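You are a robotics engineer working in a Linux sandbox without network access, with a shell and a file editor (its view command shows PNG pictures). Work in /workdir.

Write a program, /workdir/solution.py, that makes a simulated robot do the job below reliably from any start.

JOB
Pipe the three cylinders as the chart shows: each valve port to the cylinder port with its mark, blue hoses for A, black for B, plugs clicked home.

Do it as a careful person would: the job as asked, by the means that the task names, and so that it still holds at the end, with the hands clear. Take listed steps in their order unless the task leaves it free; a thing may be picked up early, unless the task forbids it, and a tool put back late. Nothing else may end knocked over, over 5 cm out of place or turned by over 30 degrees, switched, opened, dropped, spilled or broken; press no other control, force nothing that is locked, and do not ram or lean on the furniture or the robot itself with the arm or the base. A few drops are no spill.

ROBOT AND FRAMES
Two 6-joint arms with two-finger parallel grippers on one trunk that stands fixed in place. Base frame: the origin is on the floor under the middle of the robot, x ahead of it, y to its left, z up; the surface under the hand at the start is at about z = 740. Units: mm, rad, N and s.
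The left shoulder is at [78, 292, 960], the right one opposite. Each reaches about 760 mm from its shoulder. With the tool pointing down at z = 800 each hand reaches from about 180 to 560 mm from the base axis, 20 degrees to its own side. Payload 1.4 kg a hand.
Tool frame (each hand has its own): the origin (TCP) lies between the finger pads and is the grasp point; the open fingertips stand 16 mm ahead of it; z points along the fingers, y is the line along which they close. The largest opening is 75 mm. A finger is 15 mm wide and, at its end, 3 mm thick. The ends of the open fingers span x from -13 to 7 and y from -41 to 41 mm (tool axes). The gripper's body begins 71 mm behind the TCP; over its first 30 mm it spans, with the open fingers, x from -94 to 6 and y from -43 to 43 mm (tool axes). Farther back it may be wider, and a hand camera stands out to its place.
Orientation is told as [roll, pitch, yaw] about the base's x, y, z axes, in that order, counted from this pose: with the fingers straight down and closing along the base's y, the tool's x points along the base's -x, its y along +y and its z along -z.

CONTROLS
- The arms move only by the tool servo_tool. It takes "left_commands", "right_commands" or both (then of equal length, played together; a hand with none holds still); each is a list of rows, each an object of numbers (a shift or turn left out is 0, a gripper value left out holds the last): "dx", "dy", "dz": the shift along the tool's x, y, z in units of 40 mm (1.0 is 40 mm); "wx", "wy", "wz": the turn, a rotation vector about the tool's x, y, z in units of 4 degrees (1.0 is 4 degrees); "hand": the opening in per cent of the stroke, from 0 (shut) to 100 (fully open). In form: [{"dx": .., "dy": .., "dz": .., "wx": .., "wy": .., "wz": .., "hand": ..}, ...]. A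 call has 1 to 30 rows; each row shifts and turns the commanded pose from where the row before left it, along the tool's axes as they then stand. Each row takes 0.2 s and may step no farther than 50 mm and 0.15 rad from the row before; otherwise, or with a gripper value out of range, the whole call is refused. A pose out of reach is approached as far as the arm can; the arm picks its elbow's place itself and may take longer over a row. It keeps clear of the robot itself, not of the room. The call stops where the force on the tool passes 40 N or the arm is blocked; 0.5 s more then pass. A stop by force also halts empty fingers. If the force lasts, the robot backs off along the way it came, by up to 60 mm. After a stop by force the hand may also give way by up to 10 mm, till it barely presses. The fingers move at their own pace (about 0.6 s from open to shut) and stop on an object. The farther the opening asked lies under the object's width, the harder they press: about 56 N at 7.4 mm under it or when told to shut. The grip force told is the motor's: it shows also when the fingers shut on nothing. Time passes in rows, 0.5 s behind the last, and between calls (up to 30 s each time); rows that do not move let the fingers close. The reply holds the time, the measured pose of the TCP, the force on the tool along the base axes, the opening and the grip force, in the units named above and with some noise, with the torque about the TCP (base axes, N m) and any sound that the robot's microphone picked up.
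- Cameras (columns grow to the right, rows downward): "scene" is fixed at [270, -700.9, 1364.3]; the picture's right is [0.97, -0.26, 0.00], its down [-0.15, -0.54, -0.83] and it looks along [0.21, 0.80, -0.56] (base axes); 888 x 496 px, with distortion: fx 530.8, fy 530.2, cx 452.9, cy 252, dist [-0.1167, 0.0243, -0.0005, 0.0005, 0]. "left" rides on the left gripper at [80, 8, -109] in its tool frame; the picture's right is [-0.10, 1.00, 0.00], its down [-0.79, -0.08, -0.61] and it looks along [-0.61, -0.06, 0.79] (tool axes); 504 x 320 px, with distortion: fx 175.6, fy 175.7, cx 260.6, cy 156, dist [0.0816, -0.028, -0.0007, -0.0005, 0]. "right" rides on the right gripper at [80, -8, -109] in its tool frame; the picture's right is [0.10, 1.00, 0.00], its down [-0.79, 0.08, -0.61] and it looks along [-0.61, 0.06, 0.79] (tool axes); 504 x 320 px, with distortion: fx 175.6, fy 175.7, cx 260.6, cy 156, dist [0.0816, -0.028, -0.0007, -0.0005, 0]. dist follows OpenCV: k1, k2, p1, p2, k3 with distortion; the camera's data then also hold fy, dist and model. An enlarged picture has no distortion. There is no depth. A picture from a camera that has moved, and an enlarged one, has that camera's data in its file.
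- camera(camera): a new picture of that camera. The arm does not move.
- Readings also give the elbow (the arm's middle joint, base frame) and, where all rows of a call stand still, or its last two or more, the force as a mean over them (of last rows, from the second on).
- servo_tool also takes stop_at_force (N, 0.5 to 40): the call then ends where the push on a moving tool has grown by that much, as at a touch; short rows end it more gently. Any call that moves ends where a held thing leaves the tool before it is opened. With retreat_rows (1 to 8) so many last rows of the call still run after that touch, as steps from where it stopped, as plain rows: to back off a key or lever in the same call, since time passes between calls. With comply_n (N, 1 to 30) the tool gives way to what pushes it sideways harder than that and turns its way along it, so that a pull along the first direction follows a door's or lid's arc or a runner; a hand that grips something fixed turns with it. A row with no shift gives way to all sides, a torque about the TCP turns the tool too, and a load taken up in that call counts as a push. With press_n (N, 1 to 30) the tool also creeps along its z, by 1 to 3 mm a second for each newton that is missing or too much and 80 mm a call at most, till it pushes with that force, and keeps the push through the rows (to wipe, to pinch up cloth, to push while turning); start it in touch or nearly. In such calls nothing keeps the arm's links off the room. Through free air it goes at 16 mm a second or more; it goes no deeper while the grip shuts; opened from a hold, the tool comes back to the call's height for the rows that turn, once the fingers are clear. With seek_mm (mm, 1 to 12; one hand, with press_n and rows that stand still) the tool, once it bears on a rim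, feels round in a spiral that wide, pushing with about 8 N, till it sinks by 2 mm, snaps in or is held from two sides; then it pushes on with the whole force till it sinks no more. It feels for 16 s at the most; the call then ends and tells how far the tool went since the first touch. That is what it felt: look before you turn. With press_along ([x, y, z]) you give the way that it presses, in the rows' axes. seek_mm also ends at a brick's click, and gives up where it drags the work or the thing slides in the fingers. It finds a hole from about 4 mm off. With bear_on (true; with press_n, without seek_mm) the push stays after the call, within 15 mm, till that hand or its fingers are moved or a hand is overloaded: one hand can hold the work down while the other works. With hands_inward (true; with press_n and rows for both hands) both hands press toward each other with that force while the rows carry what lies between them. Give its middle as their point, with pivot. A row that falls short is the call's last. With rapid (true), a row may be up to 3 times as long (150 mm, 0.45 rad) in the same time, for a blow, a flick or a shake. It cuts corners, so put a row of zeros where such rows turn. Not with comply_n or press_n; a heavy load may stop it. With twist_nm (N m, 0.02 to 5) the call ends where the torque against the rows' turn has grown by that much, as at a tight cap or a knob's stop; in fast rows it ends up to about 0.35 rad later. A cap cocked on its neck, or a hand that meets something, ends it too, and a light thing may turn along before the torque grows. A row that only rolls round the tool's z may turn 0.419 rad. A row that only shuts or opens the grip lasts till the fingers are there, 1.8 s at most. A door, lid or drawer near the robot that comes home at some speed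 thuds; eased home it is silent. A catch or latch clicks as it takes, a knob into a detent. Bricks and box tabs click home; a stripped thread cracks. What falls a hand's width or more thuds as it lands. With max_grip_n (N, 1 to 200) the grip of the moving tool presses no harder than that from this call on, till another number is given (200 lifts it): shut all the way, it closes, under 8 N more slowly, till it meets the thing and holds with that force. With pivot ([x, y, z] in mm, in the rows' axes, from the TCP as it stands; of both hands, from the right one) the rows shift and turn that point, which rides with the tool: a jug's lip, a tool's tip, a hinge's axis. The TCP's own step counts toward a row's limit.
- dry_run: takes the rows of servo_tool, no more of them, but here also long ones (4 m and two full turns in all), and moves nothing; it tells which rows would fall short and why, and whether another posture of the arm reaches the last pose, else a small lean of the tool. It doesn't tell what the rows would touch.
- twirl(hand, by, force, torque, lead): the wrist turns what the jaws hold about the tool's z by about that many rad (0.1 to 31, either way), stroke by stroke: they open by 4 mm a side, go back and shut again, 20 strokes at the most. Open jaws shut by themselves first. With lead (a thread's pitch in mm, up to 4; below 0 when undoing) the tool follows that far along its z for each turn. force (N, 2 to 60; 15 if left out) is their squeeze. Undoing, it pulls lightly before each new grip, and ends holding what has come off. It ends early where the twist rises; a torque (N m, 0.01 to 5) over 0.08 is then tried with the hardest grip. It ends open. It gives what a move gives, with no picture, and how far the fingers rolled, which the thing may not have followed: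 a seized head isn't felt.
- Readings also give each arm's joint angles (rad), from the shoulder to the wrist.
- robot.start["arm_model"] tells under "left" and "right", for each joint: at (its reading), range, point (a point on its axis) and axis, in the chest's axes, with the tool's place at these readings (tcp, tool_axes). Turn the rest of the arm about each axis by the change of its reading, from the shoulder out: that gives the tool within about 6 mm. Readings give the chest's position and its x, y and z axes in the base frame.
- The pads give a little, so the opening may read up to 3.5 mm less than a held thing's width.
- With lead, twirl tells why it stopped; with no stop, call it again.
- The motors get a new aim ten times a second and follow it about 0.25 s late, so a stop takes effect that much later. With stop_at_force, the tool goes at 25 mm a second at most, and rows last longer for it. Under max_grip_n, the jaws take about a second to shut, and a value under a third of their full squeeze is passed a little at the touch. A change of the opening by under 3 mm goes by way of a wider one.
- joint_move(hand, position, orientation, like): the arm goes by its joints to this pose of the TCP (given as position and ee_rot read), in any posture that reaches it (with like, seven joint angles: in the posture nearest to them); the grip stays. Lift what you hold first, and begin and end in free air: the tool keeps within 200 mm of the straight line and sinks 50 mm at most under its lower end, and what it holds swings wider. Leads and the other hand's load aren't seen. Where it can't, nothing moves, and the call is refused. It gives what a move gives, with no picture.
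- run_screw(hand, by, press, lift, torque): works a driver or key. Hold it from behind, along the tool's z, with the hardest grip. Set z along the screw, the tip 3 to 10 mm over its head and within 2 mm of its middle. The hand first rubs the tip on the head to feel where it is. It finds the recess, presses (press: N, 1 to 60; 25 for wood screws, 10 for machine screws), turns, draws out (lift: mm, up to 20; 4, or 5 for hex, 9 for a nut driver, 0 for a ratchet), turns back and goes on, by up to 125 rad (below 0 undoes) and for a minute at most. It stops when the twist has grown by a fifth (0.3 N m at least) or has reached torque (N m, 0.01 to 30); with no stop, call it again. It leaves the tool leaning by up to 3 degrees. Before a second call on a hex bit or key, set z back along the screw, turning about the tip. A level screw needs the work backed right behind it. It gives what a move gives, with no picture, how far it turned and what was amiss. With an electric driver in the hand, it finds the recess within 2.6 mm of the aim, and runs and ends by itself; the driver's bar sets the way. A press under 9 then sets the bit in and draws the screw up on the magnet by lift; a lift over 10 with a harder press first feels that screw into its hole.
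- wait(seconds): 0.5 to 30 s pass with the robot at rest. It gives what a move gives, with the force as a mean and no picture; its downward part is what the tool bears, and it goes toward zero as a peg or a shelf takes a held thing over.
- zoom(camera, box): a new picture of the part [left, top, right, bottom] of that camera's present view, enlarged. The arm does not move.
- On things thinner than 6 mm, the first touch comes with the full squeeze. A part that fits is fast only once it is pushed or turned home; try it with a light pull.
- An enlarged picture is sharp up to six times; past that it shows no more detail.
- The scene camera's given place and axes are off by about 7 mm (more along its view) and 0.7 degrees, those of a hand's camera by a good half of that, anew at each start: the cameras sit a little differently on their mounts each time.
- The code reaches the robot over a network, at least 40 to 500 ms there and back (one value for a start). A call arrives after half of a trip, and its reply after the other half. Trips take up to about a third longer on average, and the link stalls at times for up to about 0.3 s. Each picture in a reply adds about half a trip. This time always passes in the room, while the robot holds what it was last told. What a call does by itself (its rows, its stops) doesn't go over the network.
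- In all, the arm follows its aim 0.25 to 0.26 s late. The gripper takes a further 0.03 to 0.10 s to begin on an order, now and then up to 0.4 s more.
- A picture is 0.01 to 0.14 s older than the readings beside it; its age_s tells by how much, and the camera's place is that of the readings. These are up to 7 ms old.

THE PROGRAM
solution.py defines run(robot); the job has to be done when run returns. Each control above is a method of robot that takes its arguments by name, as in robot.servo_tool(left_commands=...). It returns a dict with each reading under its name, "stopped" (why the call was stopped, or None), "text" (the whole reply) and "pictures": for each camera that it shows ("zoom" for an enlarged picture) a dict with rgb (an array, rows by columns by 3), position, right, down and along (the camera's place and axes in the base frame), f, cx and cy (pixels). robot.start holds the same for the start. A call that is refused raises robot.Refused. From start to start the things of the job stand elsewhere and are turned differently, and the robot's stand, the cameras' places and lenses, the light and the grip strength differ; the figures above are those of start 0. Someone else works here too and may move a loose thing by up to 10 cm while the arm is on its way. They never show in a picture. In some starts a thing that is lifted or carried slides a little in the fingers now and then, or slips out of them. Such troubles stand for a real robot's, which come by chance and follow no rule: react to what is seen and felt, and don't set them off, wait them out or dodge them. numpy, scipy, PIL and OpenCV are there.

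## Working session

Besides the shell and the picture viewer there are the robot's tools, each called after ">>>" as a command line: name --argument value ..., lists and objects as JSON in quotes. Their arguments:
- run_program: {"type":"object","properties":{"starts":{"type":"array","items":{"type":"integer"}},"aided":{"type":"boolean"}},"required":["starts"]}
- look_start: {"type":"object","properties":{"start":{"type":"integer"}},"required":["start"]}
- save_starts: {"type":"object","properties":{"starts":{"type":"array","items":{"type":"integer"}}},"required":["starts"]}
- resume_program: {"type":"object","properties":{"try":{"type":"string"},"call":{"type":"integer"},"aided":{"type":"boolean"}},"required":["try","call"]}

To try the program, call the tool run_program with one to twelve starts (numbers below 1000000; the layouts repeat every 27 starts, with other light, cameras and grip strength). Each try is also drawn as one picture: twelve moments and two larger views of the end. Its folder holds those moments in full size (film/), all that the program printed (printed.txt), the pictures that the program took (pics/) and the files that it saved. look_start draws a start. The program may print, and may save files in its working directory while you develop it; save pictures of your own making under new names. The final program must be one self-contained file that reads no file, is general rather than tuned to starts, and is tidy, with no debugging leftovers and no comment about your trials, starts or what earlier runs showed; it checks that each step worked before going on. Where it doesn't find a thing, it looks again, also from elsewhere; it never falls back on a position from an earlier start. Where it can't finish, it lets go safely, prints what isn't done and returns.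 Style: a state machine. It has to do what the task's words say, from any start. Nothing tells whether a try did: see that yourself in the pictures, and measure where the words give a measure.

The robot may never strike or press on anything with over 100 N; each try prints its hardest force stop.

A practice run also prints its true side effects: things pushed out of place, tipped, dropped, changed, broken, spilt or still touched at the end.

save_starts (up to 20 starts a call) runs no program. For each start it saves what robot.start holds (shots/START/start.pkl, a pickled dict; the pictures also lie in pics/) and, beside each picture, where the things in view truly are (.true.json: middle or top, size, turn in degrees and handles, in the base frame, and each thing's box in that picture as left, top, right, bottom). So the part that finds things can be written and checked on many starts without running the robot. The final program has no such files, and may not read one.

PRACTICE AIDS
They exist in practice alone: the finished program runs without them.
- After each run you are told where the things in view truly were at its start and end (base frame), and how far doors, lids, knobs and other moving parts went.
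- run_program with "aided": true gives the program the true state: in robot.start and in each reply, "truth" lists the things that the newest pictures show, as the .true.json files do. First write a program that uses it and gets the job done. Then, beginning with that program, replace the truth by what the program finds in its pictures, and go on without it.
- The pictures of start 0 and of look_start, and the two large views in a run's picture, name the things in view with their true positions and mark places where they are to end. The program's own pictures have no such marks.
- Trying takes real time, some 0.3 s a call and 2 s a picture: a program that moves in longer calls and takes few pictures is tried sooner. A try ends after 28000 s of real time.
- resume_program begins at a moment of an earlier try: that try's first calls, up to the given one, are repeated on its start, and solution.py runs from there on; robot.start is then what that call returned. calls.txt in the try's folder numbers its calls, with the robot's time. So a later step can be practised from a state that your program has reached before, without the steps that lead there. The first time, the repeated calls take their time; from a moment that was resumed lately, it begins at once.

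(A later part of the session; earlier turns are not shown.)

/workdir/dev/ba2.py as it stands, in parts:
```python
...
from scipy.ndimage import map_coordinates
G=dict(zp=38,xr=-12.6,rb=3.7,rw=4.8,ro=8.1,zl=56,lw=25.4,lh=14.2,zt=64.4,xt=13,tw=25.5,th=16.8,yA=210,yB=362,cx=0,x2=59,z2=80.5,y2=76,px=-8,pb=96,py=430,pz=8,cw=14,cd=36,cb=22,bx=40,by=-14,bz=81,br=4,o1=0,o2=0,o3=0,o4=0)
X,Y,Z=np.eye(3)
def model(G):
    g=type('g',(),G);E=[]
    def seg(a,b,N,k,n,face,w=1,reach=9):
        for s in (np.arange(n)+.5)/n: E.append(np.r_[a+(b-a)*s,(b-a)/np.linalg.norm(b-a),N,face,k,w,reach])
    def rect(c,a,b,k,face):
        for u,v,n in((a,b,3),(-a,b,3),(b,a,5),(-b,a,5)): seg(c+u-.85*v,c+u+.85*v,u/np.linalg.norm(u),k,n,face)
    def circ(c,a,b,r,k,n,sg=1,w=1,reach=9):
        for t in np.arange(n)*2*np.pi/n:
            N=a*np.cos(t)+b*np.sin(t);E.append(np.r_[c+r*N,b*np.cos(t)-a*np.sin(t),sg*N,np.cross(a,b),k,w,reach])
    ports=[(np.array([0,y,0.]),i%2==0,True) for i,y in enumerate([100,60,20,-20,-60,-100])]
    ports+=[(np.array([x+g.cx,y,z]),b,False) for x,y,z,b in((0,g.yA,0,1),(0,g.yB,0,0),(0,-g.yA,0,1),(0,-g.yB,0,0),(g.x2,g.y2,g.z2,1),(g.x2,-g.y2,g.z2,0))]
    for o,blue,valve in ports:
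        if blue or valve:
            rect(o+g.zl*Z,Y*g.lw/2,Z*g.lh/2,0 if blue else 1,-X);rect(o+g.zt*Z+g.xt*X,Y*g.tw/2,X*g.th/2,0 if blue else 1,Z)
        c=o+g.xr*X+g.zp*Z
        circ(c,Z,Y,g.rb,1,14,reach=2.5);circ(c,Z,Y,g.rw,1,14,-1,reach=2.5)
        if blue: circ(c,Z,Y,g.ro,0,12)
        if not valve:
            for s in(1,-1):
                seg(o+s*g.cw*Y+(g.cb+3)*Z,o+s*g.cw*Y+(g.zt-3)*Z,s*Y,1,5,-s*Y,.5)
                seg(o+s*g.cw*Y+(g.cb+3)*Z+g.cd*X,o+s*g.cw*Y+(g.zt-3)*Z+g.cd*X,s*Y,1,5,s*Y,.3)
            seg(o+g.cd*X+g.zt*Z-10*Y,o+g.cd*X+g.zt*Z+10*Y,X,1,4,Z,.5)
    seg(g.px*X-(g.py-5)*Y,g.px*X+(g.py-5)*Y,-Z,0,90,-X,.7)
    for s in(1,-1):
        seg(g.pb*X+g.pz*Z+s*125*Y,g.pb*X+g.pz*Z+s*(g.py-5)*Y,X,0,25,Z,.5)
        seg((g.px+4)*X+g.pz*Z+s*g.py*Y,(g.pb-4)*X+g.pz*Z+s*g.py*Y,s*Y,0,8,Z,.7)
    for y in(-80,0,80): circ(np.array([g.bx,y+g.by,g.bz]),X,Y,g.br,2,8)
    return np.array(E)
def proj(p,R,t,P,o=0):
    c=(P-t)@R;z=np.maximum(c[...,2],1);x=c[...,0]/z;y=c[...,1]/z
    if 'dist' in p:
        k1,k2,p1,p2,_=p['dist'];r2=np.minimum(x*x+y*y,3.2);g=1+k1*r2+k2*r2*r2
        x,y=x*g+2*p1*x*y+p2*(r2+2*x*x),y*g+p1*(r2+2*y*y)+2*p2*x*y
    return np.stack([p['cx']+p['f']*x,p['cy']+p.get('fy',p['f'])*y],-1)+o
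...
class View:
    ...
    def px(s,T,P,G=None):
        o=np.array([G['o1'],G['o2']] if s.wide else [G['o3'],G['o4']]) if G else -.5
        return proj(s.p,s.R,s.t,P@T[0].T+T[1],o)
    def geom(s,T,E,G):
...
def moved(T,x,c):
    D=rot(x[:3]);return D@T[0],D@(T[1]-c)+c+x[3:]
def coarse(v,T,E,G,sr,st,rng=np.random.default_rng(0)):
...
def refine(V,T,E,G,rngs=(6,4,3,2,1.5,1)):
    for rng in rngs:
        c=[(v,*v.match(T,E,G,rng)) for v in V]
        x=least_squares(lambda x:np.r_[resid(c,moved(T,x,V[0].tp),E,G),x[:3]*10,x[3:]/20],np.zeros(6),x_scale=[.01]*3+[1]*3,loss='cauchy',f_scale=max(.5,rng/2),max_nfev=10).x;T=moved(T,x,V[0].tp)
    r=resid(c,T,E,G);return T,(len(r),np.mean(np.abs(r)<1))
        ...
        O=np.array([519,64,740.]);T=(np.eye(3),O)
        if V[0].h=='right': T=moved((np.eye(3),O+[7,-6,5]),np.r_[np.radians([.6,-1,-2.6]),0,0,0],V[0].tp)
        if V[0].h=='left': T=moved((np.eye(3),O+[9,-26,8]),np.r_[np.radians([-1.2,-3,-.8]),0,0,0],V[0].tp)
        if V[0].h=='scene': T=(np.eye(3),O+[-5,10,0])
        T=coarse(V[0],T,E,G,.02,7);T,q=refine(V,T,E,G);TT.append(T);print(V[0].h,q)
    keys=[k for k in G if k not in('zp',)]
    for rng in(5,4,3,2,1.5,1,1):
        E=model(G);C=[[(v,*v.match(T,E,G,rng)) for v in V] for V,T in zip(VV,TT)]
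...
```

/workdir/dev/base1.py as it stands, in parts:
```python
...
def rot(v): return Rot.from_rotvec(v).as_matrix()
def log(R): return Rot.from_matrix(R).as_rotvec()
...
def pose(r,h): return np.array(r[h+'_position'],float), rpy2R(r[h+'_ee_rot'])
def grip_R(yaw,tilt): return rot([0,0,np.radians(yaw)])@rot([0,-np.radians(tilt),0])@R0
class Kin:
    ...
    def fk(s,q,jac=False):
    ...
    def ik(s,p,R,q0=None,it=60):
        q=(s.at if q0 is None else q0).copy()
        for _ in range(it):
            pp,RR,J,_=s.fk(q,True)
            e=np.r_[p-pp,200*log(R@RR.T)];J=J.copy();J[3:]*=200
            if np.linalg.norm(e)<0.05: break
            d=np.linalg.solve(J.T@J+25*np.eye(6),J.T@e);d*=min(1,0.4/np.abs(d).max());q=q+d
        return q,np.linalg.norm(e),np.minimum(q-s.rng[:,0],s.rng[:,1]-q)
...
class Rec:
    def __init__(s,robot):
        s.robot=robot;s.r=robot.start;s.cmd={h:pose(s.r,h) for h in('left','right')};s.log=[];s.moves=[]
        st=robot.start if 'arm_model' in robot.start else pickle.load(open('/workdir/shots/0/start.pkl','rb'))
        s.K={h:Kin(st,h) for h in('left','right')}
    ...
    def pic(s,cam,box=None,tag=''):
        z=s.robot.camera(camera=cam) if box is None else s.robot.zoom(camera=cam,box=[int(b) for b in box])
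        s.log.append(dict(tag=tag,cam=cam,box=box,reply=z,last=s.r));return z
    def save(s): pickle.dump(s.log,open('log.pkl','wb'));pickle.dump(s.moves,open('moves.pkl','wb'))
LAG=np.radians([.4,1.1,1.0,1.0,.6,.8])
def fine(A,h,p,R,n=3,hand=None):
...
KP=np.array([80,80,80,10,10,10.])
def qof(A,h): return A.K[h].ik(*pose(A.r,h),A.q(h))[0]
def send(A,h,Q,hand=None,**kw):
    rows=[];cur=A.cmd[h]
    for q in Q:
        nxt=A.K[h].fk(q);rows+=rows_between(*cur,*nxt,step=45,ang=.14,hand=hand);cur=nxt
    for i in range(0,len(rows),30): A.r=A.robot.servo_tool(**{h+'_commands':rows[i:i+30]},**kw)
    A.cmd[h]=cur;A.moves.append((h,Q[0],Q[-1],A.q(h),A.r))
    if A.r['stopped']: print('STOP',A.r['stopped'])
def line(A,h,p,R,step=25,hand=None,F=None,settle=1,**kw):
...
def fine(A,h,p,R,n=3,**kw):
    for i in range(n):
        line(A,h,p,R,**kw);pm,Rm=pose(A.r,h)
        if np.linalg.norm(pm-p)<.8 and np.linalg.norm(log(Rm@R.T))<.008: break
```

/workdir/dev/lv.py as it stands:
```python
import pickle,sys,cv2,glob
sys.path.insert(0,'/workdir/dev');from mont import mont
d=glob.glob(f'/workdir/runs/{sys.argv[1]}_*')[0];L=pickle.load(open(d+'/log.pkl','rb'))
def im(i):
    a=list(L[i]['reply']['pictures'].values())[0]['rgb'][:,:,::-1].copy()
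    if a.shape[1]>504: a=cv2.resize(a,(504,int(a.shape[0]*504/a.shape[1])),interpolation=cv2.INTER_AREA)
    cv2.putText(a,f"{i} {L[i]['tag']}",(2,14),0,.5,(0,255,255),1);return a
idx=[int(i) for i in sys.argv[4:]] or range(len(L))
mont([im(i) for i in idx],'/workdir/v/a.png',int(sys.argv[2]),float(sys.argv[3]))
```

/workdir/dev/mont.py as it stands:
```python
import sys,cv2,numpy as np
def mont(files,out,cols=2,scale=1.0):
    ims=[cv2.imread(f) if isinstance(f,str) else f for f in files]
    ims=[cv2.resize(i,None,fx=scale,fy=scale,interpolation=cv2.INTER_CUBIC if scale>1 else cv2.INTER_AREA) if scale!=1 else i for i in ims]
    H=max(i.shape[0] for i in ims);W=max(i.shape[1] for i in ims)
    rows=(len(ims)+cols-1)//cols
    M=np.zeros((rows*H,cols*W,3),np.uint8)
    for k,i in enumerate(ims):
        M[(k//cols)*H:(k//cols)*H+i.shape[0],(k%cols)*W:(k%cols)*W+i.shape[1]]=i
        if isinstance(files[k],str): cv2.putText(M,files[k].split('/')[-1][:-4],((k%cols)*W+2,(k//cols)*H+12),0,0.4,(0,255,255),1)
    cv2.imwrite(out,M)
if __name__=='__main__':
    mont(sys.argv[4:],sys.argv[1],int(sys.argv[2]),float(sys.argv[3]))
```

View /workdir/v/a.png

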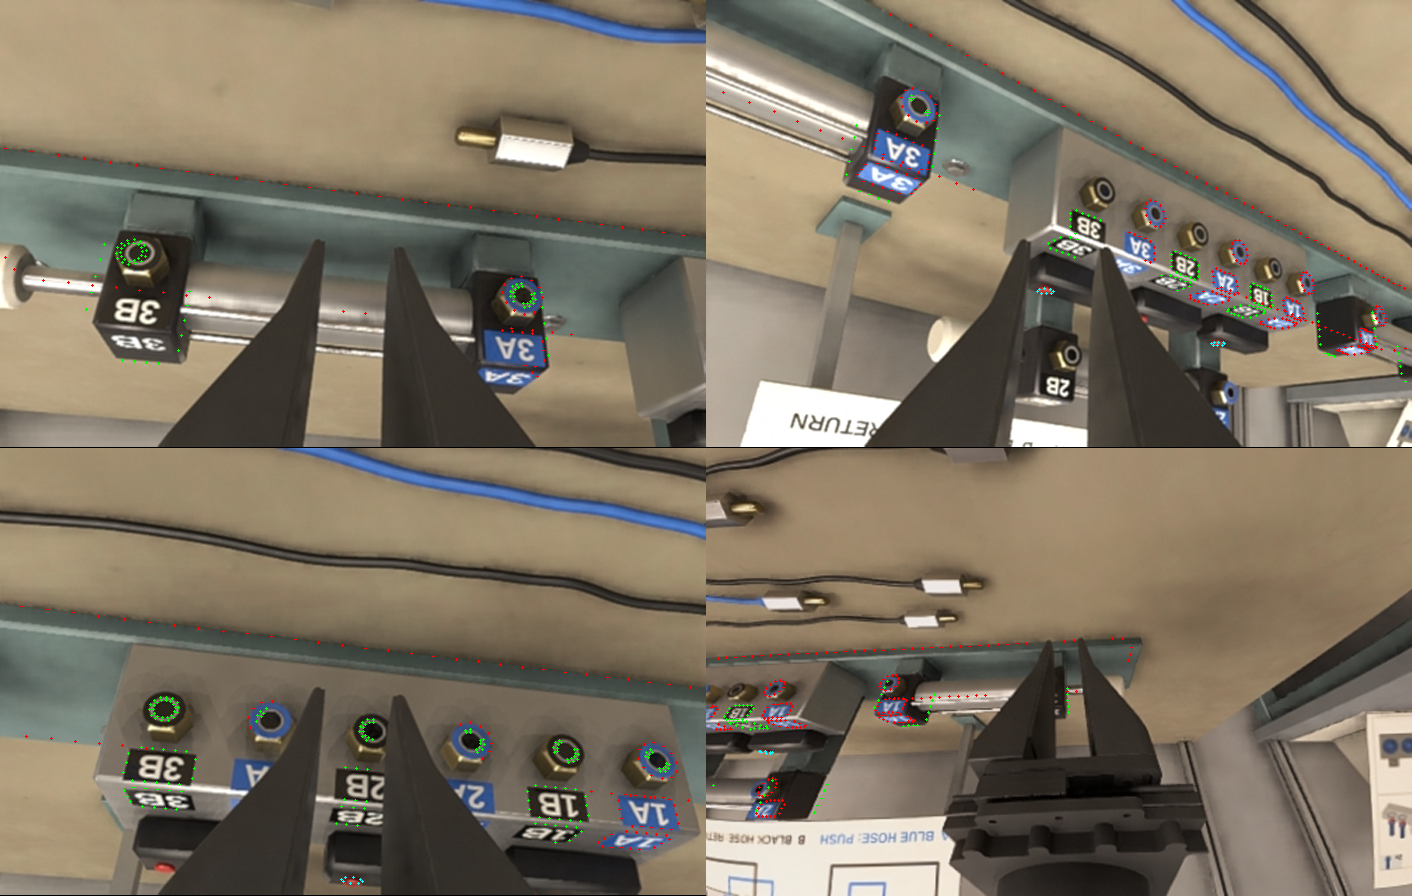

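```bash
cd /workdir; python3 - <<'EOF'
s=open('dev/ba2.py').read()
s=s.replace("px=-8,pb=96,py=430,pz=8,cw=14,cd=36,cb=22,bx=40,by=-14,bz=81,br=4,","px=-10,pb=92,py=448,pz=4,cw=14.7,cd=35,cb=22,bx=40,by=-19,bz=83,br=4.5,z0=-4,s1=0,s2=0,k1=0,")
s=s.replace("seg(g.px*X-(g.py-5)*Y,g.px*X+(g.py-5)*Y","seg(g.px*X-(g.py-5)*Y+g.z0*Z,g.px*X+(g.py-5)*Y+g.z0*Z")
s=s.replace("        return proj(s.p,s.R,s.t,P@T[0].T+T[1],o)","""        p=dict(s.p)
        if s.h!='scene':
            k=1+G['s1' if s.wide else 's2']/100;p['f']*=k
            if s.wide: p['fy']*=k;p['dist']=p['dist']+np.eye(5)[0]*G['k1']/100
        return proj(p,s.R,s.t,P@T[0].T+T[1],o)""")
s=s.replace("T=coarse(V[0],T,E,G,.02,7);","T=coarse(V[0],T,E,G,.002 if V[0].h=='scene' else .015,5);").replace("O+[-5,10,0])","O+[-8,2,4])")
s=s.replace("O+[7,-6,5]","O+[7,-3,7]").replace("O+[9,-26,8]","O+[11,-30,8]").replace("[-1.2,-3,-.8]","[0,-3.7,-.8]")
s=s.replace("for rng in(5,4,3,2,1.5,1,1):","for rng in(5,5,4,4,3,3,3,2,2,2,1.5,1.5,1,1):").replace("x2=59,z2=80.5,y2=76","x2=60,z2=79,y2=75").replace("rb=3.7,rw=4.8","rb=3.8,rw=5.2")
s=s.replace("keys=[k for k in G if k not in('zp',)]","keys=[k for k in G if k not in('zp','cb')]")
open('dev/ba2.py','w').write(s)
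EOF
time python3 dev/ba2.py 2>&1 | tail -28
```

```text
1 0.2928463907487118
1 0.2919405216550911
{'zp': 38.0, 'xr': -12.61, 'rb': 3.89, 'rw': 5.27, 'ro': 8.38, 'zl': 55.99, 'lw': 25.46, 'lh': 14.28, 'zt': 64.3, 'xt': 14.33, 'tw': 26.21, 'th': 20.11, 'yA': 210.33, 'yB': 362.63, 'cx': -0.1, 'x2': 52.77, 'z2': 81.82, 'y2': 75.82, 'px': 0.08, 'pb': 107.15, 'py': 461.33, 'pz': -2.38, 'cw': 14.71, 'cd': 36.25, 'cb': 22.0, 'bx': 40.36, 'by': -19.19, 'bz': 84.44, 'br': 4.75, 'z0': -12.23, 's1': -0.18, 's2': -0.11, 'k1': -0.07, 'o1': -0.31, 'o2': -0.56, 'o3': 0.01, 'o4': -0.64}
scene [ 270.  -700.9 1364.3] rot [ 0.11 -0.48 -0.25] tcp in rig - read [ -5.99 -17.16  10.94]
right [ 440.4 -299.4  837.2] rot [-0.36 -0.53  2.59] tcp in rig - read [-8.07 -4.33 -6.6 ]
right [ 405.9 -298.7  902.4] rot [-0.91 -0.69  2.47] tcp in rig - read [-8.94 -4.34 -3.93]
right [ 438.8 -221.5  832.6] rot [-0.28 -0.56  2.51] tcp in rig - read [-8.58 -2.67 -7.55]
right [ 407.4 -218.9  902.6] rot [-0.75  0.01  2.39] tcp in rig - read [-10.42  -1.51  -4.58]
right [ 440.8 -144.4  833.7] rot [-0.45 -0.13  2.44] tcp in rig - read [-8.36  0.5  -7.6 ]
right [ 401.  -141.   898.4] rot [-0.84 -0.92  2.35] tcp in rig - read [-8.97  0.04 -4.83]
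right [439.8 -61.9 832.3] rot [-0.43  0.31  2.51] tcp in rig - read [-8.18  4.75 -8.56]
right [401.7 -63.7 896. ] rot [-0.95 -0.33  2.32] tcp in rig - read [-8.75  3.14 -6.28]
right [441.3  20.6 834.1] rot [-0.58  0.13  2.4 ] tcp in rig - read [-7.97  8.86 -9.96]
right [402.1  16.8 894.7] rot [-0.95 -0.49  2.38] tcp in rig - read [-7.5   6.09 -7.2 ]
right [443.3 101.1 836.6] rot [-0.67  0.39  2.46] tcp in rig - read [ -7.11  12.96 -11.11]
right [403.2  95.6 891.8] rot [-1.11 -0.44  2.34] tcp in rig - read [-7.3  10.38 -8.86]
left [428.1 421.9 828.8] rot [-1.76  2.63  1.02] tcp in rig - read [-14.06  32.58  -8.97]
left [403.9 421.8 899.2] rot [-1.93  2.38  0.77] tcp in rig - read [-16.43  26.47 -10.48]
left [433.7 342.4 829.9] rot [-1.11  2.67  1.21] tcp in rig - read [-14.62  31.73  -9.15]
left [407.3 341.2 901.4] rot [-1.17  2.52  0.78] tcp in rig - read [-16.64  27.73 -10.42]
left [438.5 264.8 831.6] rot [-0.35  2.95  1.12] tcp in rig - read [-13.29  31.17  -9.01]
left [408.7 258.7 903.6] rot [-0.37  2.65  0.74] tcp in rig - read [-15.71  28.91 -10.23]
left [441.4 183.6 832.1] rot [0.25 2.57 1.12] tcp in rig - read [-12.52  30.74  -9.17]
left [407.4 175.9 898.5] rot [0.48 2.41 0.81] tcp in rig - read [-14.49  26.28  -9.27]
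left [436.6 107.8 832.3] rot [0.87 2.63 1.07] tcp in rig - read [-11.05  29.46  -8.62]
left [402.2 103.4 896.5] rot [1.01 2.78 0.95] tcp in rig - read [-10.1   33.85 -10.79]
left [442.3  19.7 834.5] rot [1.22 2.31 0.81] tcp in rig - read [-8.75 27.09 -9.83]
left [403.   24.3 895.6] rot [1.52 2.63 0.86] tcp in rig - read [ -7.88  32.26 -11.02]
real	0m56.981s
user	1m0.765s
sys	0m2.479s
```

View /workdir/v/a.png

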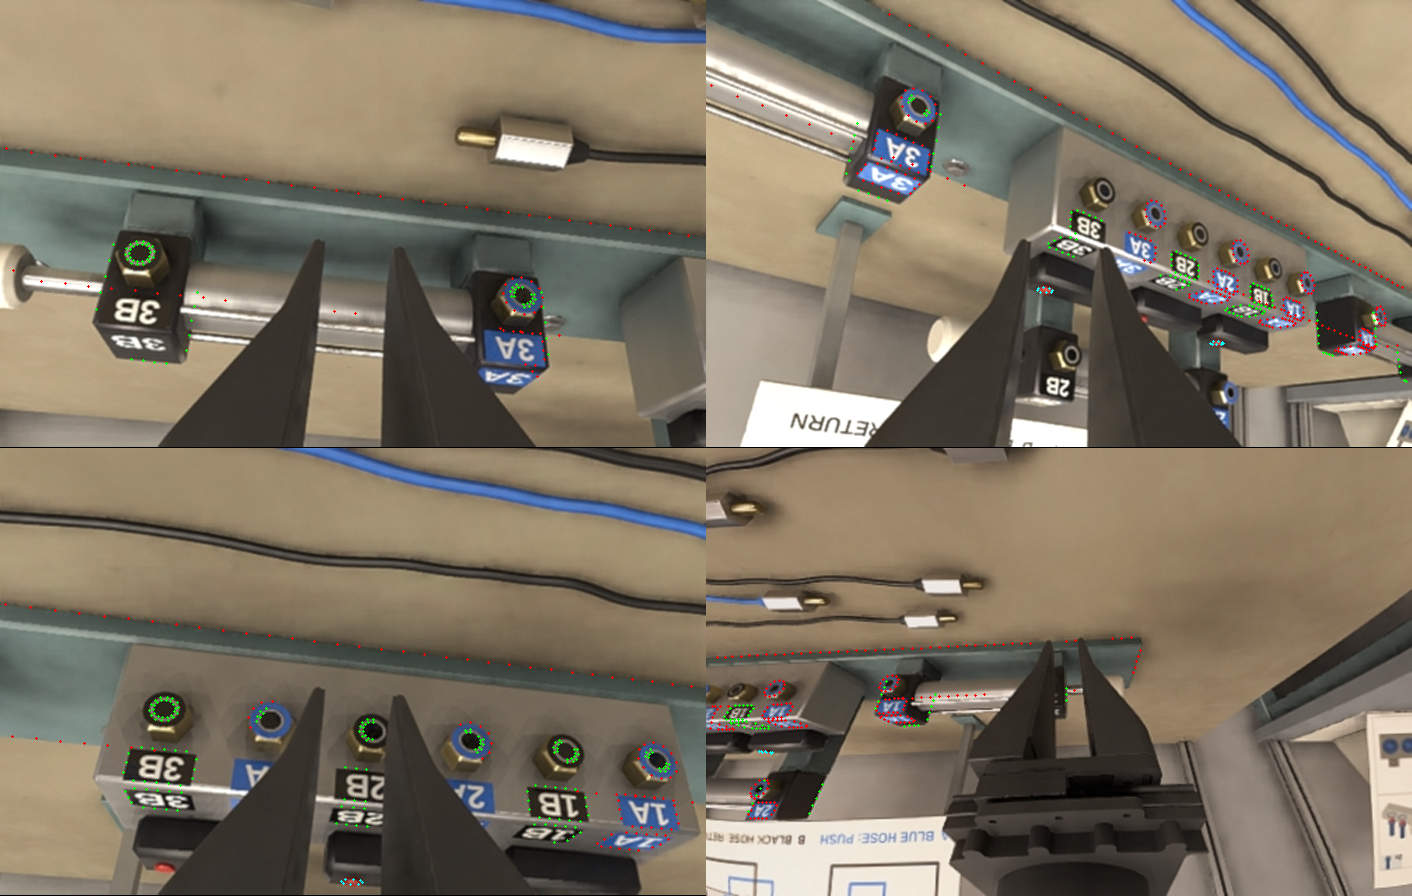

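```bash
cd /workdir; cat > dev/t4.py <<'EOF'
import sys;sys.path.insert(0,'dev')
from ba2 import *
G,TT,LL=pickle.load(open('v/ba.pkl','rb'))
L9=pickle.load(open('runs/009_start0/log.pkl','rb'))
V=[View(L9[i]) for i in(7,8,9)];E=model(G)
T=moved((np.eye(3),np.array([519,64,740.])+[8,0,7]),np.r_[np.radians([.45,.1,-2.44]),0,0,0],V[0].tp)
T,q=refine(V,T,E,G);print(q,T[1],np.degrees(log(T[0])));pickle.dump(T,open('v/T9.pkl','wb'))
print('3A mouth in read frame',T[0]@[G['xr'],-G['yA'],38]+T[1])
ims=[]
for v,TT_,x0,y0 in((V[2],T,None,None),):
    s=12;z=-12+7.5
    xs=np.arange(-75,-25,1/s);ys=np.arange(-260,-185,1/s);P=np.stack(np.broadcast_arrays(xs[::-1,None],ys[None,::-1],z),-1)
    u=V[1].px(T,P,G).astype(np.float32);im=cv2.remap(V[1].p['rgb'][:,:,::-1].copy(),u[...,0],u[...,1],cv2.INTER_CUBIC)
    for k in range(0,im.shape[1],5*s): cv2.line(im,(k,0),(k,15),(0,0,255),1)
    ims.append(im);print((V[1].t-T[1])@T[0])
ims.append(cv2.resize(list(L9[5]['reply']['pictures'].values())[0]['rgb'][:,:,::-1][:,130:410],None,fx=2,fy=2,interpolation=cv2.INTER_CUBIC))
mont(ims,'v/a.png',2)
EOF
python3 dev/t4.py
```

```text
(374, np.float64(0.8288770053475936)) [536.99  60.77 750.01] [ 0.33 -0.01 -2.49]
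3A mouth in read frame [ 515.25 -149.03  786.81]
[-206.42 -237.84  125.37]
```

View /workdir/v/a.png

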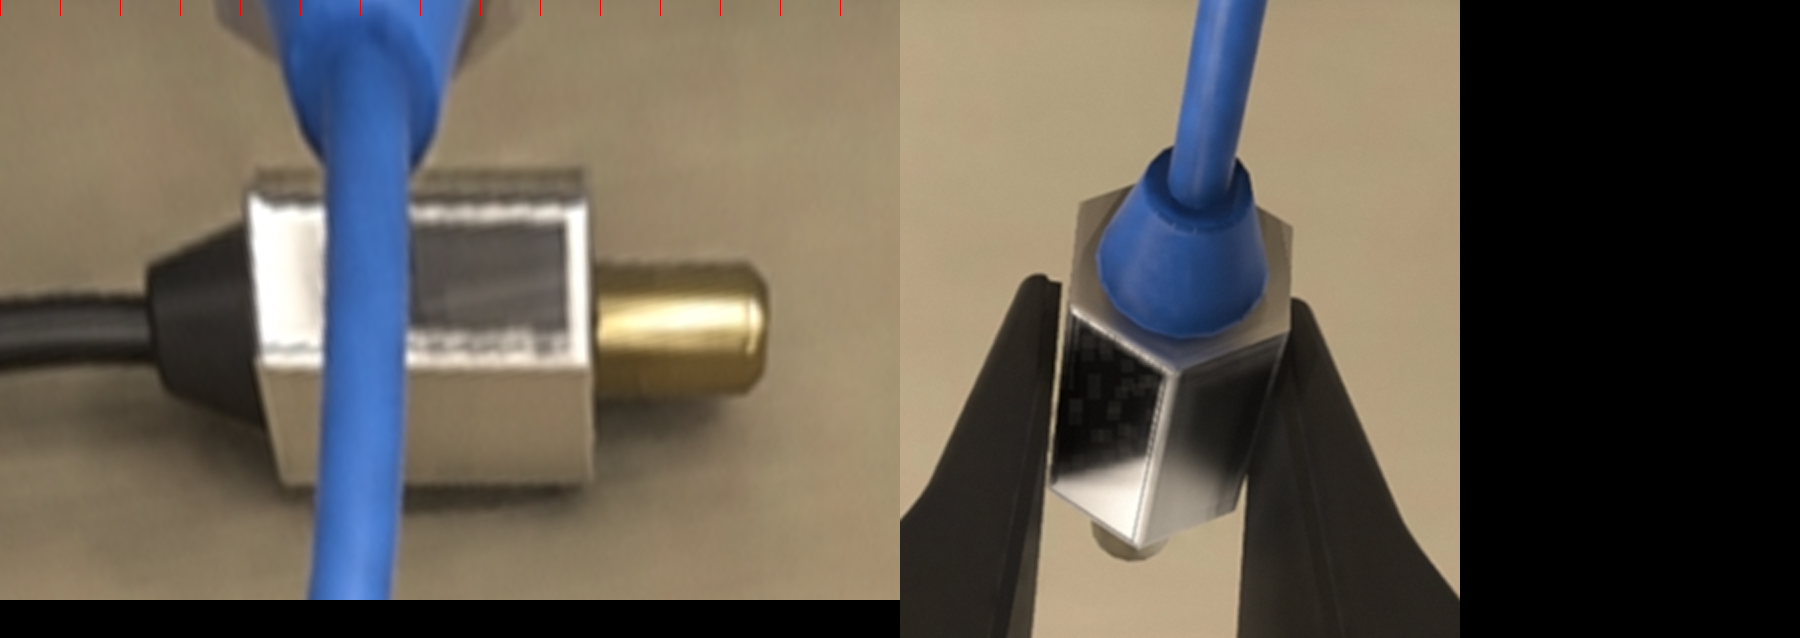

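```bash
cd /workdir; cat > dev/t5.py <<'EOF'
import sys;sys.path.insert(0,'dev')
from ba2 import *
G,TT,LL=pickle.load(open('v/ba.pkl','rb'))
st=pickle.load(open('shots/0/start.pkl','rb'));K={h:Kin(st,h) for h in('left','right')}
D=[]
for l,T in list(zip(LL,TT))[1:]:
    v=View(l);h=v.h;tp,tR=pose(l['last'],h);q=K[h].ik(tp,tR,np.array(l['last'][h+'_joint angles'])[IDX])[0]
    D.append((h,q,tR.T@v.R,tR.T@(v.t-tp),T[0].T@v.R,T[0].T@(v.t-T[1])))
print(D[0][3],D[5][3],D[-1][3])
def grav(k,q):
    p,R,J,P=k.fk(q,True);A=J[3:].T
    m=[(1.2,(P[1]+P[2])/2,1),(1.0,(P[2]+P[3])/2,2),(.45,(P[3]+P[4])/2,3),(.4,P[4],4),(.7,p+R@[-44,0,-100],5)]
    return np.array([sum(w*9.81e-3*np.cross(c-P[j],[0,0,-1])@A[j] for w,c,l in m if l>=j) for j in range(6)])
def res(x,sag):
    r=[]
    for h,q,mR,mt,cR,ct in D:
        y=x[5:23] if h=='left' else x[23:41]
        p,R=K[h].fk(q+y[:6]+sag*y[12:18]*grav(K[h],q));R2=R@rot(y[6:9])@mR;t2=p+R@(mt+y[9:12]);Rr=rot([0,0,x[3]])
        r+=[t2-(Rr@(ct*x[4])+x[:3]),np.degrees(log(R2@(Rr@cR).T))*3]
    for y in(x[5:23],x[23:41]): r+=[y[:6]/.03*.5,y[6:9]/.006*.5,y[9:12]/3*.5,y[12:]/np.array([.005]*3+[.02]*3)*.5]
    return np.concatenate(r)
for sag in(0,1):
    s=least_squares(res,np.r_[519,64,750,0,1,np.zeros(36)],args=(sag,),x_scale='jac',loss='soft_l1');x=s.x
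    print('rig',x[:3],np.degrees(x[3]),'scale %.4f'%x[4],'rms',res(x,sag)[:len(D)*6].reshape(-1,6).std(0))
    for y in(x[5:23],x[23:41]): print(np.degrees(y[:6]),np.degrees(y[6:9]),y[9:12],np.degrees(y[12:]))
print(res(x,sag)[:len(D)*6].reshape(-1,6)[::2].round(1))
print(grav(K['right'],D[0][1]))
EOF
python3 dev/t5.py
```

```text
[  80.39   -8.32 -108.41] [  81.07   -8.12 -109.37] [  80.16    8.51 -109.3 ]
rig [511.24  60.15 752.88] 1.2355957389648573 scale 0.9563 rms [0.42 0.45 0.36 0.56 0.35 0.27]
[-1.63  0.1   0.81  2.02 -0.22  0.71] [ 0.19 -0.05 -0.13] [ 2.74  4.88 -4.3 ] [ 0.  0.  0. -0. -0. -0.]
[ 1.06  0.64  1.08 -1.77 -0.98 -2.6 ] [ 0.25 -0.27 -0.04] [-3.65 -1.68 -4.43] [0. 0. 0. 0. 0. 0.]
rig [510.82  59.96 750.39] 1.210355972313676 scale 0.9554 rms [0.33 0.35 0.37 0.47 0.34 0.26]
[-1.62 -0.16 -0.42  1.73 -0.2   0.71] [ 0.2  -0.08 -0.12] [ 3.67  4.54 -1.88] [-0.    0.03  0.25  0.33  0.44 -0.  ]
[ 1.11 -0.64  0.67 -1.82 -0.81 -2.54] [ 0.15 -0.11 -0.04] [-1.74 -1.37  1.12] [-0.    0.07  0.1   0.55 -0.05 -0.  ]
[[ 0.2 -0.4 -0.1 -0.4  0.3 -0.2]
 [ 0.4  0.9  0.8 -0.6  0.7  0. ]
 [ 0.   0.6 -0.1 -0.1  0.2  0.2]
 [-0.3  0.1 -0.6 -0.2 -0.7 -0.1]
 [ 0.3 -0.5  0.1 -0.1  0.4  0.2]
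 [ 0.2  0.1 -0.4 -0.2  0.  -0.1]
 [-0.2 -0.4  0.2  0.4 -0.2  0. ]
 [ 0.3  0.1  0.4  0.2  0.1 -0.6]
 [-0.6  0.2 -0.5 -0.2 -0.6 -0.4]
 [ 0.1 -0.1  0.1 -0.2  0.4 -0.4]
 [-0.3  0.  -0.6 -0.5 -0.3 -0.2]
 [-0.3  0.2 -0.  -0.2  0.4  0.6]]
[ 0.    7.75  5.09  0.82 -0.    0.  ]
```

```bash
cd /workdir; cat > dev/t6.py <<'EOF'
import sys;sys.path.insert(0,'dev')
from ba2 import *
G,TT,LL=pickle.load(open('v/ba.pkl','rb'));T=pickle.load(open('v/T9.pkl','rb'))
L9=pickle.load(open('runs/009_start0/log.pkl','rb'));v=View(L9[5]);p=v.p
uv=np.array([(1172,372),(1138,545),(1072,308),(1288,330),(1080,203),(1293,226),(1051,486),(1235,510)],float);uv=(uv-[900,0]+.5)/2-.5+[130,0]
P=np.array([(-13,0,8.66),(13,0,8.66),(-13,-7.5,4.33),(-13,7.5,4.33),(-13,-7.5,-4.33),(-13,7.5,-4.33),(13,-7.5,4.33),(13,7.5,4.33)])
tp,tR=pose(v.l['last'],'right');Rg=grip_R(0,25)
def f(x): return (proj(p,v.R,v.t,(P@(Rg.T@rot(x[:3])).T+x[3:])@tR.T+tp,np.array([0,-.5]))-uv).ravel()
s=least_squares(f,[0,0,0,0,0,10]);x=s.x;print(np.degrees(x[:3]),x[3:],f(x))
Rp=Rg.T@rot(x[:3]);tip=x[3:]+27*Rp[:,0];print('tip in tool',tip,'axis',Rp[:,0])
v=View(L9[7]);m=T[0]@[G['xr'],-G['yA'],38]+T[1];m=v.t+(m-v.t)*.95;print('mouth',m,'axis',T[0][:,0],np.degrees(log(T[0])))
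pickle.dump(dict(tip=tip,ax=Rp[:,0],Rp=Rp,m=m,Rr=T[0]),open('v/ins.pkl','wb'))
M=pickle.load(open('runs/009_start0/moves.pkl','rb'));pickle.dump(M[-1][2],open('v/qc.pkl','wb'))
EOF
python3 dev/t6.py; tail -7 runs/009_start0/calls.txt
cat dev/base1.py > solution.py; python3 - >> solution.py <<'EOF'
import pickle,numpy as np
d=pickle.load(open('/workdir/v/ins.pkl','rb'))
print('I=',{k:v.tolist() for k,v in d.items()});print('QC=',pickle.load(open('/workdir/v/qc.pkl','rb')).tolist())
print('ST=',{k:pickle.load(open('/workdir/shots/0/start.pkl','rb'))[k] for k in('arm_model','chest position')})
EOF
sed -i "s#pickle.load(open('/workdir/shots/0/start.pkl','rb'))#ST#" solution.py; cp solution.py dev/pre_ins.py
cat >> solution.py <<'EOF'
def run(robot):
    A=Rec(robot);h='right';A.cmd[h]=A.K[h].fk(np.array(QC));I_={k:np.array(v) for k,v in I.items()}
    R=I_['Rr']@I_['Rp'].T;ax=I_['Rr'][:,0];p0=I_['m']-R@I_['tip']
    def rep(tag):
        pm,Rm=pose(A.r,h);print(tag,'tip',(pm+Rm@I_['tip']-I_['m'])@I_['Rr'],'rot',np.degrees(log(Rm@R.T)),A.r[h+'_force'],A.r[h+'_moment'],A.r[h+'_finger_gap'],[l for l in A.r['text'].split('\n') if 'sound' in l or 'click' in l])
    fine(A,h,p0-10*ax,R);rep('pre');A.pic(h,[190,90,330,190],'pre');A.pic('scene',[460,310,540,370],'pre')
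    for d in(-3,3,8,14):
        line(A,h,p0+d*ax,R,step=3);rep(d)
    A.pic('scene',[460,310,540,370],'in')
    K=A.K[h];q=K.ik(p0+14*ax,R,A.q(h))[0];J=K.fk(q,True)[2];s=np.sign(np.linalg.solve(J,np.r_[ax,0,0,0]))*[1,1,1,1,0,0]
    for F in(3,6,9,12,16,20,25):
        send(A,h,[q+LAG*s+J[:3].T@ax*F/1000/KP]*2);rep('F%d'%F)
        if 'click' in A.r['text'] or A.r['stopped']: print(A.r['text'][-300:]);break
    A.pic('scene',[460,310,540,370],'pressed');A.pic(h,[220,110,300,170],'pressed')
    for F in(0,-4,-8,0):
        send(A,h,[q+J[:3].T@ax*F/1000/KP]*2);rep('F%d'%F)
    send(A,h,[qof(A,h)]*3,hand=34);rep('open');pm,Rm=pose(A.r,h);line(A,h,pm+[-10,0,50],Rm,step=10);A.pic(h,None,'after');A.pic('scene',[460,310,540,370],'after');A.pic('scene',None,'after')
    A.save()
EOF
```

```text
[ 1.77 -1.33 -0.46] [ 1.73 -0.33  8.6 ] [ 1.26 -0.03  0.48  0.23 -1.48 -1.26 -0.09  0.4   0.31  0.09 -0.28  1.14 -0.55  0.56  0.37 -1.14]
tip in tool [-22.99  -0.55  19.45] axis [-0.92 -0.01  0.4 ]
mouth [ 505.5  -150.01  791.17] axis [ 1.   -0.04  0.  ] [ 0.33 -0.01 -2.49]
25 32.4 s servo_tool
26 33.7 s servo_tool
27 35.0 s servo_tool
28 35.1 s camera
29 35.4 s zoom
30 35.6 s zoom
31 35.9 s zoom
```

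>>> resume_program --try "runs/009_start0" --call 27

```text
start 0: the program ran to its end; ended at 62 s after 26 calls; force stops 0; side effects: none; picture: runs/010_start0/film.png
truly, at the start (base frame, mm): blue air hose middle [307.0, 34.0, 743.0]; blue hose plug middle [314.0, 262.0, 748.0], turned -2.0 degrees; blue hose plug middle [299.0, -195.0, 748.0], turned 178.0 degrees; black air hose middle [342.0, 159.0, 743.0]; black hose plug middle [354.0, 387.0, 748.0], turned 0.0 degrees; black hose plug middle [287.0, -59.0, 748.0], turned 155.0 degrees; blue air hose middle [361.0, 1.0, 743.0]; blue hose plug middle [374.0, 230.0, 748.0], turned -4.0 degrees; blue hose plug middle [345.0, -227.0, 748.0], turned 176.0 degrees; black air hose middle [420.0, 103.0, 743.0]; black hose plug middle [434.0, 331.0, 748.0], turned -4.0 degrees; black hose plug middle [406.0, -125.0, 748.0], turned 176.0 degrees; blue air hose middle [430.0, -23.0, 743.0]; blue hose plug middle [443.0, 205.0, 748.0], turned -3.0 degrees; blue hose plug middle [417.0, -251.0, 748.0], turned 177.0 degrees; black air hose middle [470.0, 67.0, 743.0]
truly, at the end (base frame, mm): blue air hose middle [307.0, 34.0, 743.0]; blue hose plug middle [314.0, 262.0, 748.0], turned -2.0 degrees; blue hose plug middle [300.0, -195.0, 748.0], turned 179.0 degrees; black air hose middle [342.0, 159.0, 743.0]; black hose plug middle [354.0, 387.0, 748.0], turned 0.0 degrees; black hose plug middle [287.0, -59.0, 748.0], turned 155.0 degrees; blue air hose middle [361.0, 1.0, 743.0]; blue hose plug middle [374.0, 230.0, 748.0], turned -4.0 degrees; blue hose plug middle [345.0, -227.0, 748.0], turned 176.0 degrees; black air hose middle [414.0, 103.0, 743.0]; black hose plug middle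 [434.0, 330.0, 748.0], turned -5.0 degrees; black hose plug middle [406.0, -125.0, 748.0], turned 177.0 degrees; blue air hose middle [278.0, -44.0, 739.0]; blue hose plug middle [424.0, 116.0, 748.0], turned -43.0 degrees; blue hose plug middle [277.0, -212.0, 750.0], turned -101.0 degrees; black air hose middle [470.0, 67.0, 743.0]
, -0.04, 0.06] 16.1 []
  line [ 472.2 -148.7  799.5] [-1.49 -0.6  -0.23] [-0.28  0.36 -0.18] [-7.1, -2.0, 0.5] 16.1 []
-3 tip [-4.51 -0.8  -0.39] rot [-0.28  0.36 -0.18] [-7.1, -2.0, 0.5] [0.03, -0.08, -0.08] 16.1 []
  line [ 477.7 -149.1  799.5] [-1.98 -0.74 -0.23] [-0.18  0.3   0.09] [-7.5, -1.9, 0.5] 16.1 []
3 tip [ 1.01 -0.81 -0.37] rot [-0.18  0.3   0.09] [-7.5, -1.9, 0.5] [-0.03, -0.03, -0.1] 16.1 []
  line [ 482.4 -149.7  799.5] [-2.28 -1.12 -0.23] [-0.28  0.76  0.22] [-5.7, -0.7, 1.6] 16.1 []
8 tip [ 5.66 -1.16 -0.59] rot [-0.28  0.76  0.22] [-5.7, -0.7, 1.6] [-0.05, -0.02, 0.0] 16.1 []
  line [ 484.4 -150.1  799.4] [-6.27 -1.26 -0.33] [-0.43  1.05  0.1 ] [-9.1, -1.8, 2.7] 16.1 []
14 tip [ 7.63 -1.56 -0.83] rot [-0.43  1.05  0.1 ] [-9.1, -1.8, 2.7] [0.01, -0.11, 0.0] 16.1 []
F3 tip [ 8.57 -1.88 -0.24] rot [-0.43  0.87 -0.02] [-12.8, -2.3, 1.3] [0.08, -0.07, 0.02] 16.1 []
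F6 tip [12.65 -1.67  0.04] rot [-0.23  0.3  -0.21] [-11.8, -1.4, 0.4] [-0.03, 0.19, -0.01] 16.1 []
F9 tip [14.71 -1.82  0.41] rot [-0.19 -0.05 -0.31] [-16.6, -1.6, 0.3] [0.0, 0.13, -0.03] 16.1 []
F12 tip [15.85 -1.93  0.95] rot [-0.14 -0.34 -0.46] [-15.8, -0.2, -0.7] [-0.08, 0.3, -0.05] 16.1 []
F16 tip [18.01 -2.11  1.56] rot [-0.05 -0.74 -0.64] [-19.9, -0.6, -1.4] [-0.05, 0.35, -0.01] 16.1 []
F20 tip [22.84 -2.37  1.99] rot [ 0.28 -1.61 -0.87] [-27.6, -1.4, -1.1] [0.1, 0.11, 0.05] 16.1 []
STOP stopped in row 3 (right hand): the arm was blocked; the commanded pose is now the measured one
F25 tip [20.03 -1.52  1.19] rot [ 0.31 -1.04 -0.53] [-1.0, 1.4, 1.3] [-0.09, 0.03, 0.04] 16.1 []
4, -232.9, 1162.4]
right joints allow a turn about the tool's z of: [1.745, -2.443]
chest position: [-0.0, 0.0, 960.0]
chest axes: [[1.0, 0.0, 0.0001], [0.0, 1.0, 0.0], [-0.0001, 0.0, 1.0]]
stops so far: 1
stopped in row 3 (right hand): the arm was blocked; the commanded pose is now the measured one
F0 tip [-176.44  -36.34  -22.64] rot [-6.24 35.92  7.19] [3.7, 0.5, -2.2] [-0.03, -0.1, -0.08] 16.1 []
F-4 tip [-208.34  -46.34  -17.66] rot [-7.28 42.67  7.88] [4.1, 0.2, -2.3] [-0.05, -0.1, -0.11] 16.1 []
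F-8 tip [-238.17  -55.28   -7.83] rot [-8.64 48.98  9.07] [4.6, 2.6, -2.4] [-0.04, -0.13, -0.01] 16.1 []
F0 tip [-190.92  -37.7   -19.93] rot [-6.12 38.69  9.2 ] [-2.2, 0.5, -0.9] [0.06, 0.12, 0.04] 16.1 []
open tip [-345.62  -94.3    86.15] rot [-12.27  75.03  16.67] [3.2, 0.8, -1.9] [0.0, -0.13, 0.01] 25.5 []
  line [ 155.2 -229.1  910.3] [  8.5  -1.2 -46.5] [-0.18  0.78  0.08] [3.7, 1.4, -2.1] 25.5 []
```

```bash
cd /workdir; python3 dev/lv.py 010 3 1 0 1 2 3 4 7; head -5 runs/010_start0/printed.txt
```

```text
  line [ 466.4 -148.1  799.2] [-0.29 -0.31 -0.53] [-0.03 -0.05 -0.12] [-7.5, -4.3, 0.1] 16.1 []
pre tip [-10.27  -0.39  -0.5 ] rot [-0.03 -0.05 -0.12] [-7.5, -4.3, 0.1] [0.08, -0.04, 0.06] 16.1 []
  line [ 472.2 -148.7  799.5] [-1.49 -0.6  -0.23] [-0.28  0.36 -0.18] [-7.1, -2.0, 0.5] 16.1 []
-3 tip [-4.51 -0.8  -0.39] rot [-0.28  0.36 -0.18] [-7.1, -2.0, 0.5] [0.03, -0.08, -0.08] 16.1 []
  line [ 477.7 -149.1  799.5] [-1.98 -0.74 -0.23] [-0.18  0.3   0.09] [-7.5, -1.9, 0.5] 16.1 []
```

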